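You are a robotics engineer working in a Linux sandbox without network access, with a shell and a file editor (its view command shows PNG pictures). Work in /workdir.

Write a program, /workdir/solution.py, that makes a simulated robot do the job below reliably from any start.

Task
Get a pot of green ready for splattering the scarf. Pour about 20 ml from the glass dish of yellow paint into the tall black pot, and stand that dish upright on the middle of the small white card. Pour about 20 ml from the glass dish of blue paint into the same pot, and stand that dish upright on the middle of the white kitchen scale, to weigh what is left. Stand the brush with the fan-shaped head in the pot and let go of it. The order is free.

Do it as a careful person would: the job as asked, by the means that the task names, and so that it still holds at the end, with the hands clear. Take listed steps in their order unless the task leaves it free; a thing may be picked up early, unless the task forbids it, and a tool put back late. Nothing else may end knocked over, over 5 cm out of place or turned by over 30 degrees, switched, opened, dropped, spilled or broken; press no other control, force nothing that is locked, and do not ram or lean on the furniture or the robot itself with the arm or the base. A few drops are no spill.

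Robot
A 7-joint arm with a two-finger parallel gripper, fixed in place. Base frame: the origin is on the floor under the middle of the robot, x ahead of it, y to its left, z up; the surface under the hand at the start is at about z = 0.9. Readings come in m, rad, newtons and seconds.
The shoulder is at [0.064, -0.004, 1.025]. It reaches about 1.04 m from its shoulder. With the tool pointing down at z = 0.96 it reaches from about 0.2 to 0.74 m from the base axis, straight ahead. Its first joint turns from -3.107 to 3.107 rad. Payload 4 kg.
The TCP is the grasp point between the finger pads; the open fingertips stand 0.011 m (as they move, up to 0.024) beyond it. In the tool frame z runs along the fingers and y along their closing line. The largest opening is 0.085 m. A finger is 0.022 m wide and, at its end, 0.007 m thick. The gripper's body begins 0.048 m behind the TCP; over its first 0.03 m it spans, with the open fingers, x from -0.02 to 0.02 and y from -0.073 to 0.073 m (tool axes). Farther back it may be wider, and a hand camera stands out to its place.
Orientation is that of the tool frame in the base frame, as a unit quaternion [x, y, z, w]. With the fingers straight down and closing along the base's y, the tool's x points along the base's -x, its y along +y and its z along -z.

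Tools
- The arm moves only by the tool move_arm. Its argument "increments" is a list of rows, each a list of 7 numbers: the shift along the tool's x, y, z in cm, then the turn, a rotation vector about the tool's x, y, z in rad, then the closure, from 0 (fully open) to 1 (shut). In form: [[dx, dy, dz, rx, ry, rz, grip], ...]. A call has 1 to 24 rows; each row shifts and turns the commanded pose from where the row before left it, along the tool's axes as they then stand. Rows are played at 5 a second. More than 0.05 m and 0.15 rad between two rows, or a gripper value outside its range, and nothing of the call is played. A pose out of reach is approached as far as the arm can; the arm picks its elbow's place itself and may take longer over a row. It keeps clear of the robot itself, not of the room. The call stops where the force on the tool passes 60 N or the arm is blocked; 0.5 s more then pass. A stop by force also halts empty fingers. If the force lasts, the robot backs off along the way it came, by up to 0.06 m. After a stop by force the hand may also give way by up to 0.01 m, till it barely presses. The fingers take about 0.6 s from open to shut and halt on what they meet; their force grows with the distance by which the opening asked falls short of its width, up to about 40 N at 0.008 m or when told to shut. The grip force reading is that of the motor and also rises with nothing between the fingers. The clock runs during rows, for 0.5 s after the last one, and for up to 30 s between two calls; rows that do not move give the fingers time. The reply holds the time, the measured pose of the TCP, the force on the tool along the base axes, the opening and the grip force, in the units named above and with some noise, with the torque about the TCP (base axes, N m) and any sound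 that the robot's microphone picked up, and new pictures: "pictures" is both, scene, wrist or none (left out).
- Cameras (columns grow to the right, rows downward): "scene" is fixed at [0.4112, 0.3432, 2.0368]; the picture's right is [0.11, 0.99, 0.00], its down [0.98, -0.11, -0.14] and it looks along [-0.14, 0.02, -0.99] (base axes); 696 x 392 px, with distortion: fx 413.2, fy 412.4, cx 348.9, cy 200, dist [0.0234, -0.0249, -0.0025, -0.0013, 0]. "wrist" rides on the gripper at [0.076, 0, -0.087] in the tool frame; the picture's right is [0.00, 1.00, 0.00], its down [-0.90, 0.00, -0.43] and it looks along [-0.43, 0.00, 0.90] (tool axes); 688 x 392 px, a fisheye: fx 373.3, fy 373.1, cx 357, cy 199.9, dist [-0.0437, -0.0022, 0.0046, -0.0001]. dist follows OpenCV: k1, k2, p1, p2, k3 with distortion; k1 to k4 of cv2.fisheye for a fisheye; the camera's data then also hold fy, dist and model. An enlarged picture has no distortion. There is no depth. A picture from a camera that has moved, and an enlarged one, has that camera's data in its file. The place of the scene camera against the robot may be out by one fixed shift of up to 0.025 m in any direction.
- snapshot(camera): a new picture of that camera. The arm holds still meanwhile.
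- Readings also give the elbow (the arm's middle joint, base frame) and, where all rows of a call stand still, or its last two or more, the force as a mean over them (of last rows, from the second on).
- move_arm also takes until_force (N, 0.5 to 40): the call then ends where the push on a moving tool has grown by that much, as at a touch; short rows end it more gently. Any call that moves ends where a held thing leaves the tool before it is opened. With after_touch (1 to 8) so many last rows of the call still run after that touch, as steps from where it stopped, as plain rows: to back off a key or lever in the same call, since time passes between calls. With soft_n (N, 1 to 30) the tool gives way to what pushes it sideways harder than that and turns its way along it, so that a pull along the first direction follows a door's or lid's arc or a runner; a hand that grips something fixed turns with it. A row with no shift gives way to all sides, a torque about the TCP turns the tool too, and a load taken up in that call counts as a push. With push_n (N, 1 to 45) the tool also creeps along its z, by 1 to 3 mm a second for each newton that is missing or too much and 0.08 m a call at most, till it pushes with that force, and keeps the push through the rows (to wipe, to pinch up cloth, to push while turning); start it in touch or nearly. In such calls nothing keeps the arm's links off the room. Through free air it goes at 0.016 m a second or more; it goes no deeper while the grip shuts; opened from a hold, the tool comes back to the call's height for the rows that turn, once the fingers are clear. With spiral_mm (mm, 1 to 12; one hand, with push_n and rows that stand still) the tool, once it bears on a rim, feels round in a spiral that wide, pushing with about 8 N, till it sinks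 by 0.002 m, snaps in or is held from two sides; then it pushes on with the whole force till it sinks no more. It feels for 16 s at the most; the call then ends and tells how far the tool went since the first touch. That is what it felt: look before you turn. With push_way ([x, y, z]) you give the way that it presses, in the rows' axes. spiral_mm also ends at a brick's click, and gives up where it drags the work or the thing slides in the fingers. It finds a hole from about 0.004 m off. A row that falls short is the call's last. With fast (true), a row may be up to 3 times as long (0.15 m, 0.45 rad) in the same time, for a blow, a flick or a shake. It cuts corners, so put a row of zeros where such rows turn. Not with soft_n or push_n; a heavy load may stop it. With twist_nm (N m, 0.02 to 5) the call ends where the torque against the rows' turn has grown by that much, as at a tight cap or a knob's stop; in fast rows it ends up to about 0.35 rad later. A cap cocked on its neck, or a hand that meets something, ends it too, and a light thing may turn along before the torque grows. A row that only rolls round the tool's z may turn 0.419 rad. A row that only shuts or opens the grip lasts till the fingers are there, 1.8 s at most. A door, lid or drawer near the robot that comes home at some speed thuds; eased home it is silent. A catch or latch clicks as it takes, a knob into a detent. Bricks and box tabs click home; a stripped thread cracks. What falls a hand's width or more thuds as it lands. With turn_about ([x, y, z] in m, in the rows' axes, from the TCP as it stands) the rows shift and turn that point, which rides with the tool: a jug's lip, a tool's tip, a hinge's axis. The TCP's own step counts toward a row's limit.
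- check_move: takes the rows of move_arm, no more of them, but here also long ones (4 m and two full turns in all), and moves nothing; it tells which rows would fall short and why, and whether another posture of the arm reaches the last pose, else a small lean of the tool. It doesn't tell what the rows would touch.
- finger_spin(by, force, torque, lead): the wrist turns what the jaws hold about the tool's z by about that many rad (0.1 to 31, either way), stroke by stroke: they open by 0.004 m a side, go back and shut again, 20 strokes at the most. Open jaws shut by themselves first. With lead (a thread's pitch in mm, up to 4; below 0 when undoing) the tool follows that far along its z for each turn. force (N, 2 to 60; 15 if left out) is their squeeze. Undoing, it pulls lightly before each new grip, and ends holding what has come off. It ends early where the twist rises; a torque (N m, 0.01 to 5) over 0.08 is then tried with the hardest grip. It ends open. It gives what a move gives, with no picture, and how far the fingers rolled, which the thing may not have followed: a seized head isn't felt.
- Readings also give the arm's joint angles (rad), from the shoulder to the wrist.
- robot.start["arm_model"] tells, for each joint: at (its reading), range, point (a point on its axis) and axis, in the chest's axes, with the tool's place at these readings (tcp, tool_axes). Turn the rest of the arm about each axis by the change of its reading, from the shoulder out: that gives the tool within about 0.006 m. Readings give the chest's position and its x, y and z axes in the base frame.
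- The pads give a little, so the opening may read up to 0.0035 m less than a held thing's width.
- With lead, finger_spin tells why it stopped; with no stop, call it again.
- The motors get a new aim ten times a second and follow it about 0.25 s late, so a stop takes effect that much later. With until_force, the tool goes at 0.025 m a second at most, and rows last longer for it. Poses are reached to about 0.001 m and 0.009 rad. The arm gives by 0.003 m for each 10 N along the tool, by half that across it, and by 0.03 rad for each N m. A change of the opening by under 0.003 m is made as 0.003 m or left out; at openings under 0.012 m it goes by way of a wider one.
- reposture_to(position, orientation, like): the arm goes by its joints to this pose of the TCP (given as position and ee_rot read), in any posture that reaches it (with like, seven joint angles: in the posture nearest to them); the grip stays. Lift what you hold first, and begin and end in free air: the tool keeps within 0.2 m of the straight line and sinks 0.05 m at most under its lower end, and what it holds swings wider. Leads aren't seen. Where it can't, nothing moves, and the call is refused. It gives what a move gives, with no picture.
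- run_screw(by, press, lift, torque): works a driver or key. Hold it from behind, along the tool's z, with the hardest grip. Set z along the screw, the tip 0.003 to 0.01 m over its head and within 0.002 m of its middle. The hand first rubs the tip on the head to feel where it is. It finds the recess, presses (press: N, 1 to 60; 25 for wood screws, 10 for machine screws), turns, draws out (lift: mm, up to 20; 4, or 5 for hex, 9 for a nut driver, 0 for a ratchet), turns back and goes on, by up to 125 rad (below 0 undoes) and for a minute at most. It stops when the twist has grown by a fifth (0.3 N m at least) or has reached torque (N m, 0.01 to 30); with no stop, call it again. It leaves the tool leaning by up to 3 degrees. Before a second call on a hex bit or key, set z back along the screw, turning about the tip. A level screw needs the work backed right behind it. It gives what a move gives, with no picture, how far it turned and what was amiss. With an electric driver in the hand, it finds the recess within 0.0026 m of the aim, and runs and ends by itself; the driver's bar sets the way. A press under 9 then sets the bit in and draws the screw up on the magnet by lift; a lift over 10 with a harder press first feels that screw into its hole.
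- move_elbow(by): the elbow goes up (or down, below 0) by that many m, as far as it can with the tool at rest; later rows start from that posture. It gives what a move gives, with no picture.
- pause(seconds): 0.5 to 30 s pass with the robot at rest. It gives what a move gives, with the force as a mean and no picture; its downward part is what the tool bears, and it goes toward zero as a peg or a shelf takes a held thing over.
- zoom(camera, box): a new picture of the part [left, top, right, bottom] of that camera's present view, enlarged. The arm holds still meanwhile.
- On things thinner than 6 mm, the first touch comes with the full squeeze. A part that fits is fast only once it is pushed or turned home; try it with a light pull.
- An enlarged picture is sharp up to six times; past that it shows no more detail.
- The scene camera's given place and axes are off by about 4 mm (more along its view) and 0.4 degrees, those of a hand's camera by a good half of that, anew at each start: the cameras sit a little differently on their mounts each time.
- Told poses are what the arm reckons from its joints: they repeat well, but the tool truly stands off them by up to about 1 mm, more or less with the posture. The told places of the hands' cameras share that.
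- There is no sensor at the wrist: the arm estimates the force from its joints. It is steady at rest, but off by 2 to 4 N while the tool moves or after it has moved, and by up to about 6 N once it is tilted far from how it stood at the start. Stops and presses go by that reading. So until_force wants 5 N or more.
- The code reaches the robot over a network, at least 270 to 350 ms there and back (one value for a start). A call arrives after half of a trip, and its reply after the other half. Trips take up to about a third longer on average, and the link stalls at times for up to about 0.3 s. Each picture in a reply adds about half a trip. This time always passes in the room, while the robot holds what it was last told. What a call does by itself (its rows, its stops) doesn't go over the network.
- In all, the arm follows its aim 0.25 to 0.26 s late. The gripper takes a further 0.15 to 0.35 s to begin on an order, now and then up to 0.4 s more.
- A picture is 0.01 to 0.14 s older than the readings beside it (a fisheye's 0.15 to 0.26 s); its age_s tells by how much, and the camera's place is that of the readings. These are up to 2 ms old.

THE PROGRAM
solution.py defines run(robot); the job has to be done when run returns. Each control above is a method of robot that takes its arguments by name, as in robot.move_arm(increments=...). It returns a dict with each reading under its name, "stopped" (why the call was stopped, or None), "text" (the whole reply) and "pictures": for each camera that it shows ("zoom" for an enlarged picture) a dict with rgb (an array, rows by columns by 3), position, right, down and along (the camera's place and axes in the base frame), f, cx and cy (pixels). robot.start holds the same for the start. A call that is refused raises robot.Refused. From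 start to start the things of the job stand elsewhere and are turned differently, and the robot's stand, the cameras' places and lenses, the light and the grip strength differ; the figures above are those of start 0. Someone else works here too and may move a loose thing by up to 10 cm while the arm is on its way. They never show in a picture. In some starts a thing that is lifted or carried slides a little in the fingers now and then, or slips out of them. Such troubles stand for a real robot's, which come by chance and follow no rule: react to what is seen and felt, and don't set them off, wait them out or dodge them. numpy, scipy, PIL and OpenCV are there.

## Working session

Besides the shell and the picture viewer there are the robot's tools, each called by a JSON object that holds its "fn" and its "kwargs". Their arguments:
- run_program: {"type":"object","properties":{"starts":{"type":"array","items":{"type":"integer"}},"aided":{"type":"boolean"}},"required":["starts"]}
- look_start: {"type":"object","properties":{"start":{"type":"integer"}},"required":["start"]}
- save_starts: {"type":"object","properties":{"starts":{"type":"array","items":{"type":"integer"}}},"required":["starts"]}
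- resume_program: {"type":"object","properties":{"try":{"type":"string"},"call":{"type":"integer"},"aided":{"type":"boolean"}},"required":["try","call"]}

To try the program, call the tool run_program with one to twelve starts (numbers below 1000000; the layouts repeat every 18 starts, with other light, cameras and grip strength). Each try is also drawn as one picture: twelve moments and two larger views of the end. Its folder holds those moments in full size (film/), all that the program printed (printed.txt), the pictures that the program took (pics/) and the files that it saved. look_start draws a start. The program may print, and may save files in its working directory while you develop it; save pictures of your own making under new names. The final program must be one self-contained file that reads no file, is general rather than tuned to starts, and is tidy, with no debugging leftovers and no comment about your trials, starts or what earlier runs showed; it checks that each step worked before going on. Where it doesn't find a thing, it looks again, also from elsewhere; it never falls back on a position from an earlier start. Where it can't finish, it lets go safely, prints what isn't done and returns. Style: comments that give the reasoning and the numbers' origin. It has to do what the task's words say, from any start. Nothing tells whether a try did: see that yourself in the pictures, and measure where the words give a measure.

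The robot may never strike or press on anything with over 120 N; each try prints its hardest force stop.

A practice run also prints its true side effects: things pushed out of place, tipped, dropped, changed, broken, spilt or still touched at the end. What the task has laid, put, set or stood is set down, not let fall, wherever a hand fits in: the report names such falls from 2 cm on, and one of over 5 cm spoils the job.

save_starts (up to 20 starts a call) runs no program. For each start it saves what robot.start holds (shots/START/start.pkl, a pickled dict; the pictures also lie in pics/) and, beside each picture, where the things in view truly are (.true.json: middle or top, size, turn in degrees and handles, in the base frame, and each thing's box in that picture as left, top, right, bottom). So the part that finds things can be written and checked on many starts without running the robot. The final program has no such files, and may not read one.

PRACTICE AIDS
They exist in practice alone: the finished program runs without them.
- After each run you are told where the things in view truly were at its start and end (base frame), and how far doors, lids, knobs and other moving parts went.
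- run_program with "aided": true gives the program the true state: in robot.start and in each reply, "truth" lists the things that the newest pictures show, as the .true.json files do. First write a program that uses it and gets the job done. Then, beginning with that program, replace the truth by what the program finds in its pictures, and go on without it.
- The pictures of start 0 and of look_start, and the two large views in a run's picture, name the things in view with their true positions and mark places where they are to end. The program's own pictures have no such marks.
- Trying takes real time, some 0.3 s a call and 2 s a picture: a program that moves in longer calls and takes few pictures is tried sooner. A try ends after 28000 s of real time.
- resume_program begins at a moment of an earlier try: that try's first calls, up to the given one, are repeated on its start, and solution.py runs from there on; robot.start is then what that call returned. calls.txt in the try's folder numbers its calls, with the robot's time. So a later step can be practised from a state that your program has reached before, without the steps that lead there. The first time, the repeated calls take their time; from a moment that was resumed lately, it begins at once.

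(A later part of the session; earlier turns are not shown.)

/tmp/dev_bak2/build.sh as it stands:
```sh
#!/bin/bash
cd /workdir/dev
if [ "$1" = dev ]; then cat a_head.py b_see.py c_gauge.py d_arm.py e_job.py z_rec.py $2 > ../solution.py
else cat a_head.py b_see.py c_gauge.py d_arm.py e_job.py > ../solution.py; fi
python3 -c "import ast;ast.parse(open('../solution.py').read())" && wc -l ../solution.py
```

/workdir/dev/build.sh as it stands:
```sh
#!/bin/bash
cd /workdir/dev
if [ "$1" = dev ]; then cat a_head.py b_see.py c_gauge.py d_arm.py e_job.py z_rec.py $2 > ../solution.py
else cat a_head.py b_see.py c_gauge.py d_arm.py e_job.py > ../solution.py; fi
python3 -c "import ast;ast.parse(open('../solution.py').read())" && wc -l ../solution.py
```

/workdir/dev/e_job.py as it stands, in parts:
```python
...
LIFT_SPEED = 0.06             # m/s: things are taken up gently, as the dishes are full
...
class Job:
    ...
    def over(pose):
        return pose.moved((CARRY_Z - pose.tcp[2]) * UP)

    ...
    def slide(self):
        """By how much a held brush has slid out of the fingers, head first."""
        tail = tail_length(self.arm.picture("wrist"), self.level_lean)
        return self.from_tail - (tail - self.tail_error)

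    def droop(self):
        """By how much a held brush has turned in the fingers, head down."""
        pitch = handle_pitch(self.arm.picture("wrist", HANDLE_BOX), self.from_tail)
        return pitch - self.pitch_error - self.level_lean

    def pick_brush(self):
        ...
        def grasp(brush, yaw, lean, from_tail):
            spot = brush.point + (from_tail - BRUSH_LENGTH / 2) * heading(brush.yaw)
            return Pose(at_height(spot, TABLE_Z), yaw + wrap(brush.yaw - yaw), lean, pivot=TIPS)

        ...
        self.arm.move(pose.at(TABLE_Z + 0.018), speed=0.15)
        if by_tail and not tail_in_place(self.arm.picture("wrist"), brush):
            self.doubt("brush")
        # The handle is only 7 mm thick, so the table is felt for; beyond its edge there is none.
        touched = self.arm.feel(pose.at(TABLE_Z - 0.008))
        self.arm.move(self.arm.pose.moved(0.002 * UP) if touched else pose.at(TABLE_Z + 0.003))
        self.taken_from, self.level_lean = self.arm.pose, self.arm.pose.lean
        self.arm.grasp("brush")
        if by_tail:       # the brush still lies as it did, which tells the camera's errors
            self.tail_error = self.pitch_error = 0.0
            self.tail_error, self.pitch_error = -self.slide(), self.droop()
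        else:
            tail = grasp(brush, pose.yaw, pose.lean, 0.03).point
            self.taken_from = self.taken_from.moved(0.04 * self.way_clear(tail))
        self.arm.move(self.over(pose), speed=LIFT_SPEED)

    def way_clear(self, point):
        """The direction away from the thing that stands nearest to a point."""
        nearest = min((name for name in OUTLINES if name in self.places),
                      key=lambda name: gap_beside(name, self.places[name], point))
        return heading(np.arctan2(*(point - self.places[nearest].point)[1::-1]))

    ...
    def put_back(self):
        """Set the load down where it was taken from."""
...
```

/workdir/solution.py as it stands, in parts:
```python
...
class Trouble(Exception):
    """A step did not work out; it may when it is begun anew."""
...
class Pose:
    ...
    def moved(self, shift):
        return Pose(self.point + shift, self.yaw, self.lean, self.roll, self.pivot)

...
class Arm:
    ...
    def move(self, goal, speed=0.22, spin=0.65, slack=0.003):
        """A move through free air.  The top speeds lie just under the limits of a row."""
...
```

View /workdir/runs/055_start369/film.png

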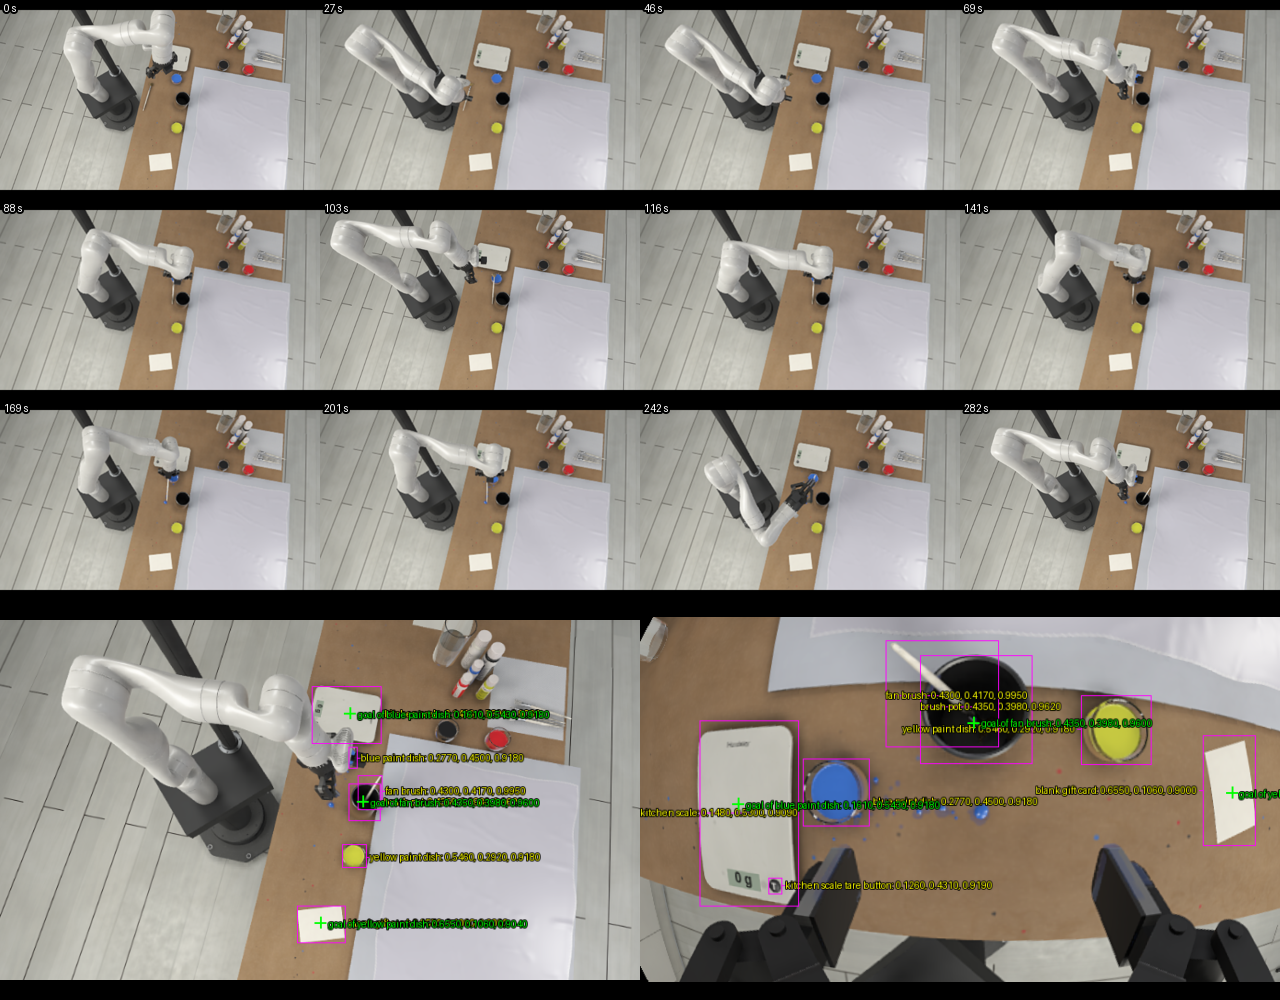

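```bash
cd /workdir; python3 - <<'E'
def sub(f, a, b):
    s = open(f).read(); assert s.count(a) == 1, (f, a, s.count(a)); open(f, 'w').write(s.replace(a, b))
f = 'dev/e_job.py'
sub(f, '''        if by_tail:       # the brush still lies as it did, which tells the camera's errors
            self.tail_error = self.pitch_error = 0.0
            self.tail_error, self.pitch_error = -self.slide(), self.droop()
        else:
            tail = grasp(brush, pose.yaw, pose.lean, 0.03).point
            self.taken_from = self.taken_from.moved(0.04 * self.way_clear(tail))
        self.arm.move(self.over(pose), speed=LIFT_SPEED)
''', '''        if not by_tail:
            tail = grasp(brush, pose.yaw, pose.lean, 0.03).point
            self.taken_from = self.taken_from.moved(0.04 * self.way_clear(tail))
            self.put_back()
            raise Trouble("the brush had to be moved clear first")
        # The brush still lies as it did, which tells the camera's errors on its mount.
        self.tail_error = self.pitch_error = 0.0
        self.tail_error, self.pitch_error = -self.slide(), self.droop()
        self.arm.move(self.over(pose), speed=LIFT_SPEED)
''')
E
dev/build.sh; awk 'length>100{print FILENAME": "FNR}' solution.py; python3 -m pyflakes solution.py 2>&1 | head; cp solution.py dev/final_v6.py; md5sum solution.py; diff dev/final_v5.py solution.py
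```

```text
1298 ../solution.py
python3.13: No module named pyflakes
c762ef73be6837bf2885fd810d97d378  solution.py
412a413,425
> def tail_length(picture, pitch):
>     """How far a held brush's tail stands out behind the middle of the fingers.
> 
>     It is twice as blue as the paper, and the robot's stand is darker still.
>     """
>     back, across = np.arange(0.010, 0.065, 0.0005), np.linspace(-0.003, 0.003, 13)
>     middle = picture.tcp + (TIPS - np.outer(back, tool_axes(0.0, pitch)[0])) @ picture.axes.T
>     blue = picture.colours(middle[:, None] + np.outer(across, picture.axes[:, 1]))[0][..., 2].max(1)
>     if blue.max() < 1.3 * picture.paper()[2]:         # all of it lies in the pads' shade
>         return back[0]
>     return back[ndimage.gaussian_filter1d(blue, 1.5, order=1).argmin()]
> 
> 
562a576,578
> LOOSELY = 0.015               # near enough for a pose that is only passed or looked from
> 
> 
667c683
<     def move(self, goal, speed=0.22, spin=0.65):
---
>     def move(self, goal, speed=0.22, spin=0.65, slack=0.003):
673c689
<             if self.pose.near(goal, 0.003):
---
>             if self.pose.near(goal, slack):
725c741
<         self.move(goal)
---
>         self.move(goal, slack=LOOSELY)
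746a763
> TAIL_GRIP = (0.02, 0.05)      # from the tail: clear of its end, and 2 cm over the pot's rim
810c827,828
<         self.pitch_error = 0.0    # and by how much the camera misreads its pitch
---
>         self.tail_error = 0.0     # by how much the camera misreads that,
>         self.pitch_error = 0.0    # and its pitch
891c909
<         """The pose that is in reach and leaves the hand most room; 2.5 cm is room enough.
---
>         """The pose in reach that leaves the hand most room, if any does; 2.5 cm is room enough.
900c918
<         raise Trouble("there is no room for the hand")
---
>         return None
906c924,927
<         return self.roomiest(poses, 0.085, lambda pose: [self.over(pose), pose])
---
>         pose = self.roomiest(poses, 0.085, lambda pose: [self.over(pose), pose])
>         if pose is None:
>             raise Trouble("there is no room for the hand round the dish")
>         return pose
1074a1096,1100
>     def slide(self):
>         """By how much a held brush has slid out of the fingers, head first."""
>         tail = tail_length(self.arm.picture("wrist"), self.level_lean)
>         return self.from_tail - (tail - self.tail_error)
> 
1083a1110
>         Where the tail cannot be got at, any part will do to move the brush clear first.
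1095,1100c1122,1133
<         pose = self.roomiest([grasp(brush, outward(brush.point) + turn, lean, from_tail)
<                               for turn in turns for from_tail in (0.035, 0.022, 0.048)
<                               for lean in np.radians([12, 0, -12])],
<                              0.034, lambda pose: [lookout(pose), self.over(pose), pose])
<         self.from_tail = BRUSH_LENGTH / 2 - apart(pose.point, brush.point)
<         self.arm.move(lookout(pose))
---
>         for spots in ((0.042, 0.032), (0.07, 0.10, 0.125, 0.145)):
>             pose = self.roomiest([grasp(brush, outward(brush.point) + turn, lean, from_tail)
>                                   for turn in turns for from_tail in spots
>                                   for lean in np.radians([12, 0, -12])],
>                                  0.034, lambda pose: [lookout(pose), self.over(pose), pose])
>             if pose:
>                 break
>         else:
>             raise Trouble("there is no room for the hand round the brush")
>         self.from_tail = BRUSH_LENGTH / 2 + brush.offsets(pose.point)[0]
>         by_tail = self.from_tail < TAIL_GRIP[1]
>         self.arm.move(lookout(pose), slack=LOOSELY)
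1106c1139
<         if not tail_in_place(self.arm.picture("wrist"), brush):
---
>         if by_tail and not tail_in_place(self.arm.picture("wrist"), brush):
1111c1144
<         self.taken_from = self.arm.pose
---
>         self.taken_from, self.level_lean = self.arm.pose, self.arm.pose.lean
1113,1115c1146,1153
<         # The brush still lies level, which tells the camera's error on its mount.
<         self.level_lean, self.pitch_error = self.arm.pose.lean, 0.0
<         self.pitch_error = self.droop()
---
>         if not by_tail:
>             tail = grasp(brush, pose.yaw, pose.lean, 0.03).point
>             self.taken_from = self.taken_from.moved(0.04 * self.way_clear(tail))
>             self.put_back()
>             raise Trouble("the brush had to be moved clear first")
>         # The brush still lies as it did, which tells the camera's errors on its mount.
>         self.tail_error = self.pitch_error = 0.0
>         self.tail_error, self.pitch_error = -self.slide(), self.droop()
1117a1156,1175
>     def way_clear(self, point):
>         """The direction away from the thing that stands nearest to a point."""
>         nearest = min((name for name in OUTLINES if name in self.places),
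>                       key=lambda name: gap_beside(name, self.places[name], point))
>         return heading(np.arctan2(*(point - self.places[nearest].point)[1::-1]))
> 
>     def check_brush(self):
>         """Allow for how the brush has moved in the fingers, or lay it down for a better grip.
> 
>         The slide comes first: the handle tapers, so a centimetre of it looks like 7 degrees.
>         """
>         if self.from_tail < TAIL_GRIP[1]:
>             self.from_tail -= max(self.slide(), 0.0)
>         if not TAIL_GRIP[0] < self.from_tail < TAIL_GRIP[1]:
>             self.put_back()
>             raise Trouble("the brush needs a better grip")
>         droop = self.droop()
>         if abs(droop) > np.radians(5):        # less may be the reading's own error
>             self.level_lean += droop
> 
1135,1137c1193
<         droop = self.droop()
<         if abs(droop) > np.radians(5):        # less may be the reading's own error
<             self.level_lean += droop
---
>         self.check_brush()
1144,1145c1200,1201
<         self.arm.move(flat)
<         self.arm.move(upright)
---
>         self.arm.move(flat, slack=LOOSELY)
>         self.arm.move(upright, slack=LOOSELY)
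1150c1206
<             if self.droop() > np.radians(10):
---
>             if self.droop() > np.radians(12):
1192c1248
<         self.arm.move(free, speed=0.12)
---
>         self.arm.move(free, speed=0.12, slack=LOOSELY)
1200c1256,1257
<                 self.arm.move(Pose(at_height(inward, max(pose.tcp[2], LOOK_Z)), pose.yaw, lean))
---
>                 self.arm.move(Pose(at_height(inward, max(pose.tcp[2], LOOK_Z)), pose.yaw, lean),
>                               slack=LOOSELY)
```

{"fn": "run_program", "kwargs": {"starts": [536,537,538,539,540,541,542,543,544,545,546,547]}}

```text
start 536: the program ran to its end; ended at 271 s after 128 calls; force stops 0; side effects: none; picture: runs/056_start536/film.png
truly, at the start (base frame, m): yellow paint dish middle [0.554, 0.315, 0.918], turned 179.0 degrees; brush pot middle [0.472, 0.409, 0.962], turned -14.0 degrees; blank gift card middle [0.661, 0.204, 0.9], turned 157.0 degrees; blue paint dish middle [0.288, 0.483, 0.918], turned 53.0 degrees; kitchen scale pan top [0.161, 0.614, 0.918], turned -45.0 degrees; fan brush middle [0.478, 0.141, 0.904], turned 163.0 degrees; kitchen scale tare button middle [0.127, 0.501, 0.919], slid to -0.0 (shut 0.0, open 0.002); kitchen scale middle [0.148, 0.601, 0.909], turned -45.0 degrees
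truly, at the end (base frame, m): yellow paint dish middle [0.665, 0.204, 0.919], turned 134.0 degrees; brush pot middle [0.472, 0.409, 0.962], turned -14.0 degrees; blank gift card middle [0.661, 0.204, 0.9], turned 157.0 degrees; blue paint dish middle [0.162, 0.617, 0.936], turned 68.0 degrees; kitchen scale pan top [0.161, 0.614, 0.918], turned -45.0 degrees; fan brush middle [0.468, 0.426, 0.994], turned -75.0 degrees; kitchen scale tare button middle [0.127, 0.501, 0.919], slid to -0.0 (shut 0.0, open 0.002); kitchen scale middle [0.148, 0.601, 0.909], turned -45.0 degrees
truly, parts that move: kitchen scale tare button slides from 0 (shut) to 2 (open) mm: -0 at the start, -0 to -0 on the way, -0 at the end
By its level, about 22 ml of the yellow is poured; the dish stands 2 mm from the middle of the card.
By its level, about 19 ml of the blue is poured; the dish stands 4 mm from the middle of the scale.
The brush stands in the pot.

start 537: the program ran to its end; ended at 298 s after 143 calls; force stops 0; side effects: none; picture: runs/056_start537/film.png
truly, at the start (base frame, m): yellow paint dish middle [0.559, 0.228, 0.918], turned -56.0 degrees; brush pot middle [0.484, 0.343, 0.962], turned -67.0 degrees; blank gift card middle [0.656, 0.143, 0.9], turned -61.0 degrees; blue paint dish middle [0.308, 0.473, 0.918], turned -173.0 degrees; kitchen scale pan top [0.197, 0.578, 0.918], turned -45.0 degrees; fan brush middle [0.379, 0.267, 0.904], turned -21.0 degrees; kitchen scale tare button middle [0.162, 0.466, 0.919], slid to -0.0 (shut 0.0, open 0.002); kitchen scale middle [0.184, 0.566, 0.909], turned -45.0 degrees
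truly, at the end (base frame, m): yellow paint dish middle [0.657, 0.144, 0.919], turned -88.0 degrees; brush pot middle [0.484, 0.343, 0.962], turned -67.0 degrees; blank gift card middle [0.656, 0.143, 0.9], turned -61.0 degrees; blue paint dish middle [0.196, 0.579, 0.936], turned 152.0 degrees; kitchen scale pan top [0.197, 0.578, 0.918], turned -45.0 degrees; fan brush middle [0.484, 0.364, 0.996], turned -81.0 degrees; kitchen scale tare button middle [0.162, 0.466, 0.919], slid to -0.0 (shut 0.0, open 0.002); kitchen scale middle [0.184, 0.566, 0.909], turned -45.0 degrees
truly, parts that move: kitchen scale tare button slides from 0 (shut) to 2 (open) mm: -0 at the start, -0 to -0 on the way, -0 at the end
By its level, about 22 ml of the yellow is poured; the dish stands 2 mm from the middle of the card.
Trouble: there is nothing to set it down on.
By its level, about 15 ml of the blue is poured; the dish stands 1 mm from the middle of the scale.
The brush stands in the pot.

start 538: the program ran to its end; ended at 266 s after 128 calls; force stops 0; side effects: none; picture: runs/056_start538/film.png
truly, at the start (base frame, m): yellow paint dish middle [0.543, 0.309, 0.918], turned 15.0 degrees; brush pot middle [0.421, 0.445, 0.962], turned -53.0 degrees; blank gift card middle [0.586, 0.09, 0.9], turned -2.0 degrees; blue paint dish middle [0.346, 0.54, 0.918], turned 148.0 degrees; kitchen scale pan top [0.161, 0.614, 0.918], turned -45.0 degrees; fan brush middle [0.294, 0.369, 0.904], turned -61.0 degrees; kitchen scale tare button middle [0.126, 0.501, 0.919], slid to -0.0 (shut 0.0, open 0.002); kitchen scale middle [0.148, 0.601, 0.909], turned -45.0 degrees
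truly, at the end (base frame, m): yellow paint dish middle [0.587, 0.09, 0.919], turned -8.0 degrees; brush pot middle [0.421, 0.445, 0.962], turned -53.0 degrees; blank gift card middle [0.586, 0.09, 0.9], turned -2.0 degrees; blue paint dish middle [0.161, 0.615, 0.936], turned -134.0 degrees; kitchen scale pan top [0.161, 0.614, 0.918], turned -45.0 degrees; fan brush middle [0.415, 0.46, 0.994], turned -68.0 degrees; kitchen scale tare button middle [0.126, 0.501, 0.919], slid to -0.0 (shut 0.0, open 0.002); kitchen scale middle [0.148, 0.601, 0.909], turned -45.0 degrees
truly, parts that move: kitchen scale tare button slides from 0 (shut) to 2 (open) mm: -0 at the start, -0 to -0 on the way, -0 at the end
By its level, about 21 ml of the yellow is poured; the dish stands 1 mm from the middle of the card.
By its level, about 17 ml of the blue is poured; the dish stands 2 mm from the middle of the scale.
The brush stands in the pot.

start 539: the program ran to its end; ended at 323 s after 157 calls; force stops 0; side effects: none; picture: runs/056_start539/film.png
truly, at the start (base frame, m): yellow paint dish middle [0.511, 0.288, 0.918], turned 52.0 degrees; brush pot middle [0.4, 0.413, 0.962], turned -61.0 degrees; blank gift card middle [0.598, 0.097, 0.9], turned -126.0 degrees; blue paint dish middle [0.294, 0.535, 0.918], turned -170.0 degrees; kitchen scale pan top [0.126, 0.578, 0.918], turned -45.0 degrees; fan brush middle [0.268, 0.308, 0.904], turned -74.0 degrees; kitchen scale tare button middle [0.091, 0.466, 0.919], slid to -0.0 (shut 0.0, open 0.002); kitchen scale middle [0.113, 0.566, 0.909], turned -45.0 degrees
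truly, at the end (base frame, m): yellow paint dish middle [0.598, 0.095, 0.919], turned 26.0 degrees; brush pot middle [0.4, 0.413, 0.962], turned -61.0 degrees; blank gift card middle [0.598, 0.097, 0.9], turned -126.0 degrees; blue paint dish middle [0.129, 0.577, 0.936], turned -82.0 degrees; kitchen scale pan top [0.126, 0.578, 0.918], turned -45.0 degrees; fan brush middle [0.396, 0.43, 0.994], turned -71.0 degrees; kitchen scale tare button middle [0.091, 0.466, 0.919], slid to -0.0 (shut 0.0, open 0.002); kitchen scale middle [0.113, 0.566, 0.909], turned -45.0 degrees
truly, parts that move: kitchen scale tare button slides from 0 (shut) to 2 (open) mm: -0 at the start, -0 to -0 on the way, -0 at the end
By its level, about 23 ml of the yellow is poured; the dish stands 1 mm from the middle of the card.
Trouble: the blue dish had slid in the fingers.
By its level, about 23 ml of the blue is poured; the dish stands 3 mm from the middle of the scale.
The brush stands in the pot.

start 540: the program ran to its end; ended at 282 s after 129 calls; force stops 0; side effects: none; picture: runs/056_start540/film.png
truly, at the start (base frame, m): yellow paint dish middle [0.492, 0.355, 0.918], turned -130.0 degrees; brush pot middle [0.321, 0.43, 0.962], turned 74.0 degrees; blank gift card middle [0.552, 0.095, 0.9], turned -148.0 degrees; blue paint dish middle [0.266, 0.525, 0.918], turned 41.0 degrees; kitchen scale pan top [0.09, 0.614, 0.918], turned -45.0 degrees; fan brush middle [0.325, 0.243, 0.904], turned -59.0 degrees
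truly, at the end (base frame, m): yellow paint dish middle [0.554, 0.095, 0.919], turned -159.0 degrees; brush pot middle [0.321, 0.43, 0.962], turned 74.0 degrees; blank gift card middle [0.552, 0.095, 0.9], turned -148.0 degrees; blue paint dish middle [0.091, 0.616, 0.936], turned 139.0 degrees; kitchen scale pan top [0.09, 0.614, 0.918], turned -45.0 degrees; fan brush middle [0.31, 0.445, 0.994], turned -57.0 degrees; kitchen scale tare button middle [0.056, 0.501, 0.919], slid to -0.0 (shut 0.0, open 0.002); kitchen scale middle [0.078, 0.601, 0.909], turned -45.0 degrees
truly, parts that move: kitchen scale tare button slides from 0 (shut) to 2 (open) mm: -0 at the start, -0 to -0 on the way, -0 at the end
By its level, about 22 ml of the yellow is poured; the dish stands 3 mm from the middle of the card.
By its level, about 17 ml of the blue is poured; the dish stands 2 mm from the middle of the scale.
The brush stands in the pot.

start 541: the program ran to its end; ended at 263 s after 127 calls; force stops 0; side effects: none; picture: runs/056_start541/film.png
truly, at the start (base frame, m): yellow paint dish middle [0.555, 0.278, 0.918], turned -168.0 degrees; brush pot middle [0.463, 0.363, 0.962], turned 138.0 degrees; blank gift card middle [0.641, -0.054, 0.9], turned 149.0 degrees; blue paint dish middle [0.315, 0.429, 0.918], turned 154.0 degrees; kitchen scale pan top [0.161, 0.543, 0.918], turned -45.0 degrees; fan brush middle [0.281, 0.328, 0.904], turned 127.0 degrees; kitchen scale tare button middle [0.127, 0.431, 0.919], slid to -0.0 (shut 0.0, open 0.002); kitchen scale middle [0.148, 0.53, 0.909], turned -45.0 degrees
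truly, at the end (base frame, m): yellow paint dish middle [0.645, -0.053, 0.919], turned 121.0 degrees; brush pot middle [0.463, 0.363, 0.962], turned 138.0 degrees; blank gift card middle [0.641, -0.054, 0.9], turned 149.0 degrees; blue paint dish middle [0.16, 0.545, 0.936], turned -177.0 degrees; kitchen scale pan top [0.161, 0.543, 0.918], turned -45.0 degrees; fan brush middle [0.463, 0.381, 0.995], turned -78.0 degrees; kitchen scale tare button middle [0.127, 0.431, 0.919], slid to -0.0 (shut 0.0, open 0.002); kitchen scale middle [0.148, 0.53, 0.909], turned -45.0 degrees
truly, parts that move: kitchen scale tare button slides from 0 (shut) to 2 (open) mm: -0 at the start, -0 to -0 on the way, -0 at the end
By its level, about 21 ml of the yellow is poured; the dish stands 3 mm from the middle of the card.
By its level, about 13 ml of the blue is poured; the dish stands 2 mm from the middle of the scale.
The brush stands in the pot.

start 542: the program ran to its end; ended at 280 s after 129 calls; force stops 0; side effects: none; picture: runs/056_start542/film.png
truly, at the start (base frame, m): yellow paint dish middle [0.472, 0.321, 0.918], turned -87.0 degrees; brush pot middle [0.365, 0.386, 0.962], turned 132.0 degrees; blank gift card middle [0.487, 0.067, 0.9], turned -63.0 degrees; blue paint dish middle [0.3, 0.503, 0.918], turned 158.0 degrees; kitchen scale pan top [0.126, 0.578, 0.918], turned -45.0 degrees; fan brush middle [0.299, 0.274, 0.904], turned -65.0 degrees; kitchen scale tare button middle [0.091, 0.466, 0.919], slid to -0.0 (shut 0.0, open 0.002); kitchen scale middle [0.113, 0.566, 0.909], turned -45.0 degrees
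truly, at the end (base frame, m): yellow paint dish middle [0.488, 0.069, 0.919], turned -161.0 degrees; brush pot middle [0.365, 0.386, 0.962], turned 132.0 degrees; blank gift card middle [0.487, 0.067, 0.9], turned -63.0 degrees; blue paint dish middle [0.123, 0.58, 0.936], turned -140.0 degrees; kitchen scale pan top [0.126, 0.578, 0.918], turned -45.0 degrees; fan brush middle [0.357, 0.407, 0.997], turned -70.0 degrees; kitchen scale tare button middle [0.091, 0.466, 0.919], slid to -0.0 (shut 0.0, open 0.002); kitchen scale middle [0.113, 0.566, 0.909], turned -45.0 degrees
truly, parts that move: kitchen scale tare button slides from 0 (shut) to 2 (open) mm: -0 at the start, -0 to -0 on the way, -0 at the end
By its level, about 21 ml of the yellow is poured; the dish stands 1 mm from the middle of the card.
By its level, about 15 ml of the blue is poured; the dish stands 3 mm from the middle of the scale.
The brush stands in the pot.

start 543: the program ran to its end; ended at 256 s after 126 calls; force stops 0; side effects: none; picture: runs/056_start543/film.png
truly, at the start (base frame, m): yellow paint dish middle [0.468, 0.296, 0.918], turned 55.0 degrees; brush pot middle [0.382, 0.413, 0.962], turned -163.0 degrees; blank gift card middle [0.588, 0.062, 0.9], turned -173.0 degrees; blue paint dish middle [0.237, 0.533, 0.918], turned 152.0 degrees; kitchen scale pan top [0.09, 0.614, 0.918], turned -45.0 degrees; fan brush middle [0.371, 0.23, 0.904], turned 138.0 degrees
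truly, at the end (base frame, m): yellow paint dish middle [0.591, 0.063, 0.919], turned 25.0 degrees; brush pot middle [0.382, 0.413, 0.962], turned -163.0 degrees; blank gift card middle [0.588, 0.062, 0.9], turned -173.0 degrees; blue paint dish middle [0.089, 0.616, 0.936], turned 147.0 degrees; kitchen scale pan top [0.09, 0.614, 0.918], turned -45.0 degrees; fan brush middle [0.373, 0.429, 0.995], turned -66.0 degrees; kitchen scale tare button middle [0.056, 0.501, 0.919], slid to -0.0 (shut 0.0, open 0.002); kitchen scale middle [0.078, 0.601, 0.909], turned -45.0 degrees
truly, parts that move: kitchen scale tare button slides from 0 (shut) to 2 (open) mm: -0 at the start, -0 to -0 on the way, -0 at the end
By its level, about 21 ml of the yellow is poured; the dish stands 2 mm from the middle of the card.
By its level, about 16 ml of the blue is poured; the dish stands 3 mm from the middle of the scale.
The brush stands in the pot.

start 544: the program ran to its end; ended at 404 s after 200 calls; force stops 0; side effects: none; picture: runs/056_start544/film.png
truly, at the start (base frame, m): yellow paint dish middle [0.576, -0.085, 0.918], turned 83.0 degrees; brush pot middle [0.57, 0.035, 0.962], turned -22.0 degrees; blank gift card middle [0.503, -0.264, 0.9], turned 139.0 degrees; blue paint dish middle [0.583, 0.182, 0.918], turned 175.0 degrees; kitchen scale pan top [0.498, 0.37, 0.918], turned -90.0 degrees; fan brush middle [0.405, 0.047, 0.904], turned 100.0 degrees; kitchen scale tare button middle [0.394, 0.315, 0.919], slid to -0.0 (shut 0.0, open 0.002)
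truly, at the end (base frame, m): yellow paint dish middle [0.503, -0.265, 0.919], turned 24.0 degrees; brush pot middle [0.57, 0.035, 0.962], turned -22.0 degrees; blank gift card middle [0.503, -0.264, 0.9], turned 139.0 degrees; blue paint dish middle [0.499, 0.369, 0.936], turned -155.0 degrees; kitchen scale pan top [0.498, 0.37, 0.918], turned -90.0 degrees; fan brush middle [0.577, 0.049, 0.993], turned -117.0 degrees; kitchen scale tare button middle [0.394, 0.315, 0.919], slid to -0.0 (shut 0.0, open 0.002); kitchen scale middle [0.48, 0.37, 0.909], turned -90.0 degrees
truly, parts that move: kitchen scale tare button slides from 0 (shut) to 2 (open) mm: -0 at the start, -0 to -0 on the way, -0 at the end
Trouble: the yellow dish had slid in the fingers.
Trouble: the yellow dish had slid in the fingers.
Trouble: the yellow dish had slid in the fingers.
By its level, about 22 ml of the yellow is poured; the dish stands 1 mm from the middle of the card.
By its level, about 19 ml of the blue is poured; the dish stands 2 mm from the middle of the scale.
The brush stands in the pot.

start 545: the program ran to its end; ended at 259 s after 127 calls; force stops 0; side effects: none; picture: runs/056_start545/film.png
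truly, at the start (base frame, m): yellow paint dish middle [0.536, 0.219, 0.918], turned 144.0 degrees; brush pot middle [0.394, 0.34, 0.962], turned 89.0 degrees; blank gift card middle [0.56, -0.013, 0.9], turned 178.0 degrees; blue paint dish middle [0.258, 0.425, 0.918], turned 82.0 degrees; kitchen scale pan top [0.126, 0.508, 0.918], turned -45.0 degrees; fan brush middle [0.39, 0.15, 0.904], turned -28.0 degrees; kitchen scale tare button middle [0.091, 0.395, 0.919], slid to -0.0 (shut 0.0, open 0.002); kitchen scale middle [0.113, 0.495, 0.909], turned -45.0 degrees
truly, at the end (base frame, m): yellow paint dish middle [0.56, -0.014, 0.919], turned 117.0 degrees; brush pot middle [0.394, 0.34, 0.962], turned 89.0 degrees; blank gift card middle [0.56, -0.013, 0.9], turned 178.0 degrees; blue paint dish middle [0.126, 0.507, 0.936], turned 60.0 degrees; kitchen scale pan top [0.126, 0.508, 0.918], turned -45.0 degrees; fan brush middle [0.392, 0.358, 0.995], turned -74.0 degrees; kitchen scale tare button middle [0.091, 0.395, 0.919], slid to -0.0 (shut 0.0, open 0.002); kitchen scale middle [0.113, 0.495, 0.909], turned -45.0 degrees
truly, parts that move: kitchen scale tare button slides from 0 (shut) to 2 (open) mm: -0 at the start, -0 to -0 on the way, -0 at the end
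By its level, about 23 ml of the yellow is poured; the dish stands 1 mm from the middle of the card.
By its level, about 15 ml of the blue is poured; the dish stands 1 mm from the middle of the scale.
The brush stands in the pot.

start 546: the program ran to its end; ended at 305 s after 145 calls; force stops 0; side effects: none; picture: runs/056_start546/film.png
truly, at the start (base frame, m): yellow paint dish middle [0.451, -0.135, 0.918], turned -173.0 degrees; brush pot middle [0.449, 0.061, 0.962], turned 100.0 degrees; blank gift card middle [0.483, -0.428, 0.9], turned 72.0 degrees; blue paint dish middle [0.485, 0.212, 0.918], turned -44.0 degrees; kitchen scale pan top [0.448, 0.37, 0.918], turned -90.0 degrees; fan brush middle [0.336, -0.076, 0.904], turned 94.0 degrees
truly, at the end (base frame, m): yellow paint dish middle [0.484, -0.429, 0.919], turned 161.0 degrees; brush pot middle [0.449, 0.061, 0.962], turned 100.0 degrees; blank gift card middle [0.483, -0.428, 0.9], turned 72.0 degrees; blue paint dish middle [0.449, 0.372, 0.936], turned -36.0 degrees; kitchen scale pan top [0.448, 0.37, 0.918], turned -90.0 degrees; fan brush middle [0.455, 0.078, 0.994], turned -107.0 degrees; kitchen scale tare button middle [0.344, 0.315, 0.919], slid to -0.0 (shut 0.0, open 0.002); kitchen scale middle [0.43, 0.37, 0.909], turned -90.0 degrees
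truly, parts that move: kitchen scale tare button slides from 0 (shut) to 2 (open) mm: -0 at the start, -0 to -0 on the way, -0 at the end
By its level, about 21 ml of the yellow is poured; the dish stands 2 mm from the middle of the card.
By its level, about 20 ml of the blue is poured; the dish stands 2 mm from the middle of the scale.
Trouble: brush seems to have been moved.
The brush stands in the pot.

start 547: the program ran to its end; ended at 275 s after 130 calls; force stops 0; side effects: none; picture: runs/056_start547/film.png
truly, at the start (base frame, m): yellow paint dish middle [0.536, 0.249, 0.918], turned 124.0 degrees; brush pot middle [0.375, 0.34, 0.962], turned -165.0 degrees; blank gift card middle [0.635, -0.062, 0.9], turned 68.0 degrees; blue paint dish middle [0.302, 0.452, 0.918], turned -123.0 degrees; kitchen scale pan top [0.161, 0.543, 0.918], turned -45.0 degrees; fan brush middle [0.277, 0.254, 0.904], turned -38.0 degrees
truly, at the end (base frame, m): yellow paint dish middle [0.637, -0.061, 0.919], turned 90.0 degrees; brush pot middle [0.375, 0.34, 0.962], turned -165.0 degrees; blank gift card middle [0.635, -0.062, 0.9], turned 68.0 degrees; blue paint dish middle [0.161, 0.542, 0.936], turned -46.0 degrees; kitchen scale pan top [0.161, 0.543, 0.918], turned -45.0 degrees; fan brush middle [0.369, 0.357, 0.995], turned -72.0 degrees; kitchen scale tare button middle [0.126, 0.431, 0.919], slid to -0.0 (shut 0.0, open 0.002); kitchen scale middle [0.148, 0.53, 0.909], turned -45.0 degrees
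truly, parts that move: kitchen scale tare button slides from 0 (shut) to 2 (open) mm: -0 at the start, -0 to -0 on the way, -0 at the end
By its level, about 21 ml of the yellow is poured; the dish stands 2 mm from the middle of the card.
By its level, about 19 ml of the blue is poured; the dish stands 0 mm from the middle of the scale.
The brush stands in the pot.
```

```bash
cd /workdir; python3 dev/q6.py 056; cat runs/056_start537/calls.txt | sed -n '66,100p' | tr '\n' ';'
```

```text
66 152.1 s pause;67 152.5 s zoom;68 156.6 s move_arm;69 156.9 s snapshot;70 158.1 s zoom;71 158.8 s check_move;72 161.4 s move_arm;73 163.5 s move_arm;74 163.8 s snapshot;75 167.9 s move_arm;76 171.8 s move_arm;77 173.7 s move_arm;78 175.6 s move_arm;79 177.4 s move_arm;80 179.0 s move_arm;81 179.3 s check_move;82 182.3 s move_arm;83 183.8 s move_arm;84 185.8 s move_arm;85 186.2 s snapshot;86 187.2 s zoom;87 187.9 s check_move;88 190.2 s move_arm;89 192.5 s move_arm;90 192.9 s snapshot;91 196.9 s move_arm;92 199.8 s move_arm;93 202.1 s move_arm;94 203.9 s move_arm;95 204.3 s zoom;96 206.6 s move_arm;97 208.7 s move_arm;98 210.9 s reposture_to;99 211.3 s snapshot;100 212.4 s snapshot;
```

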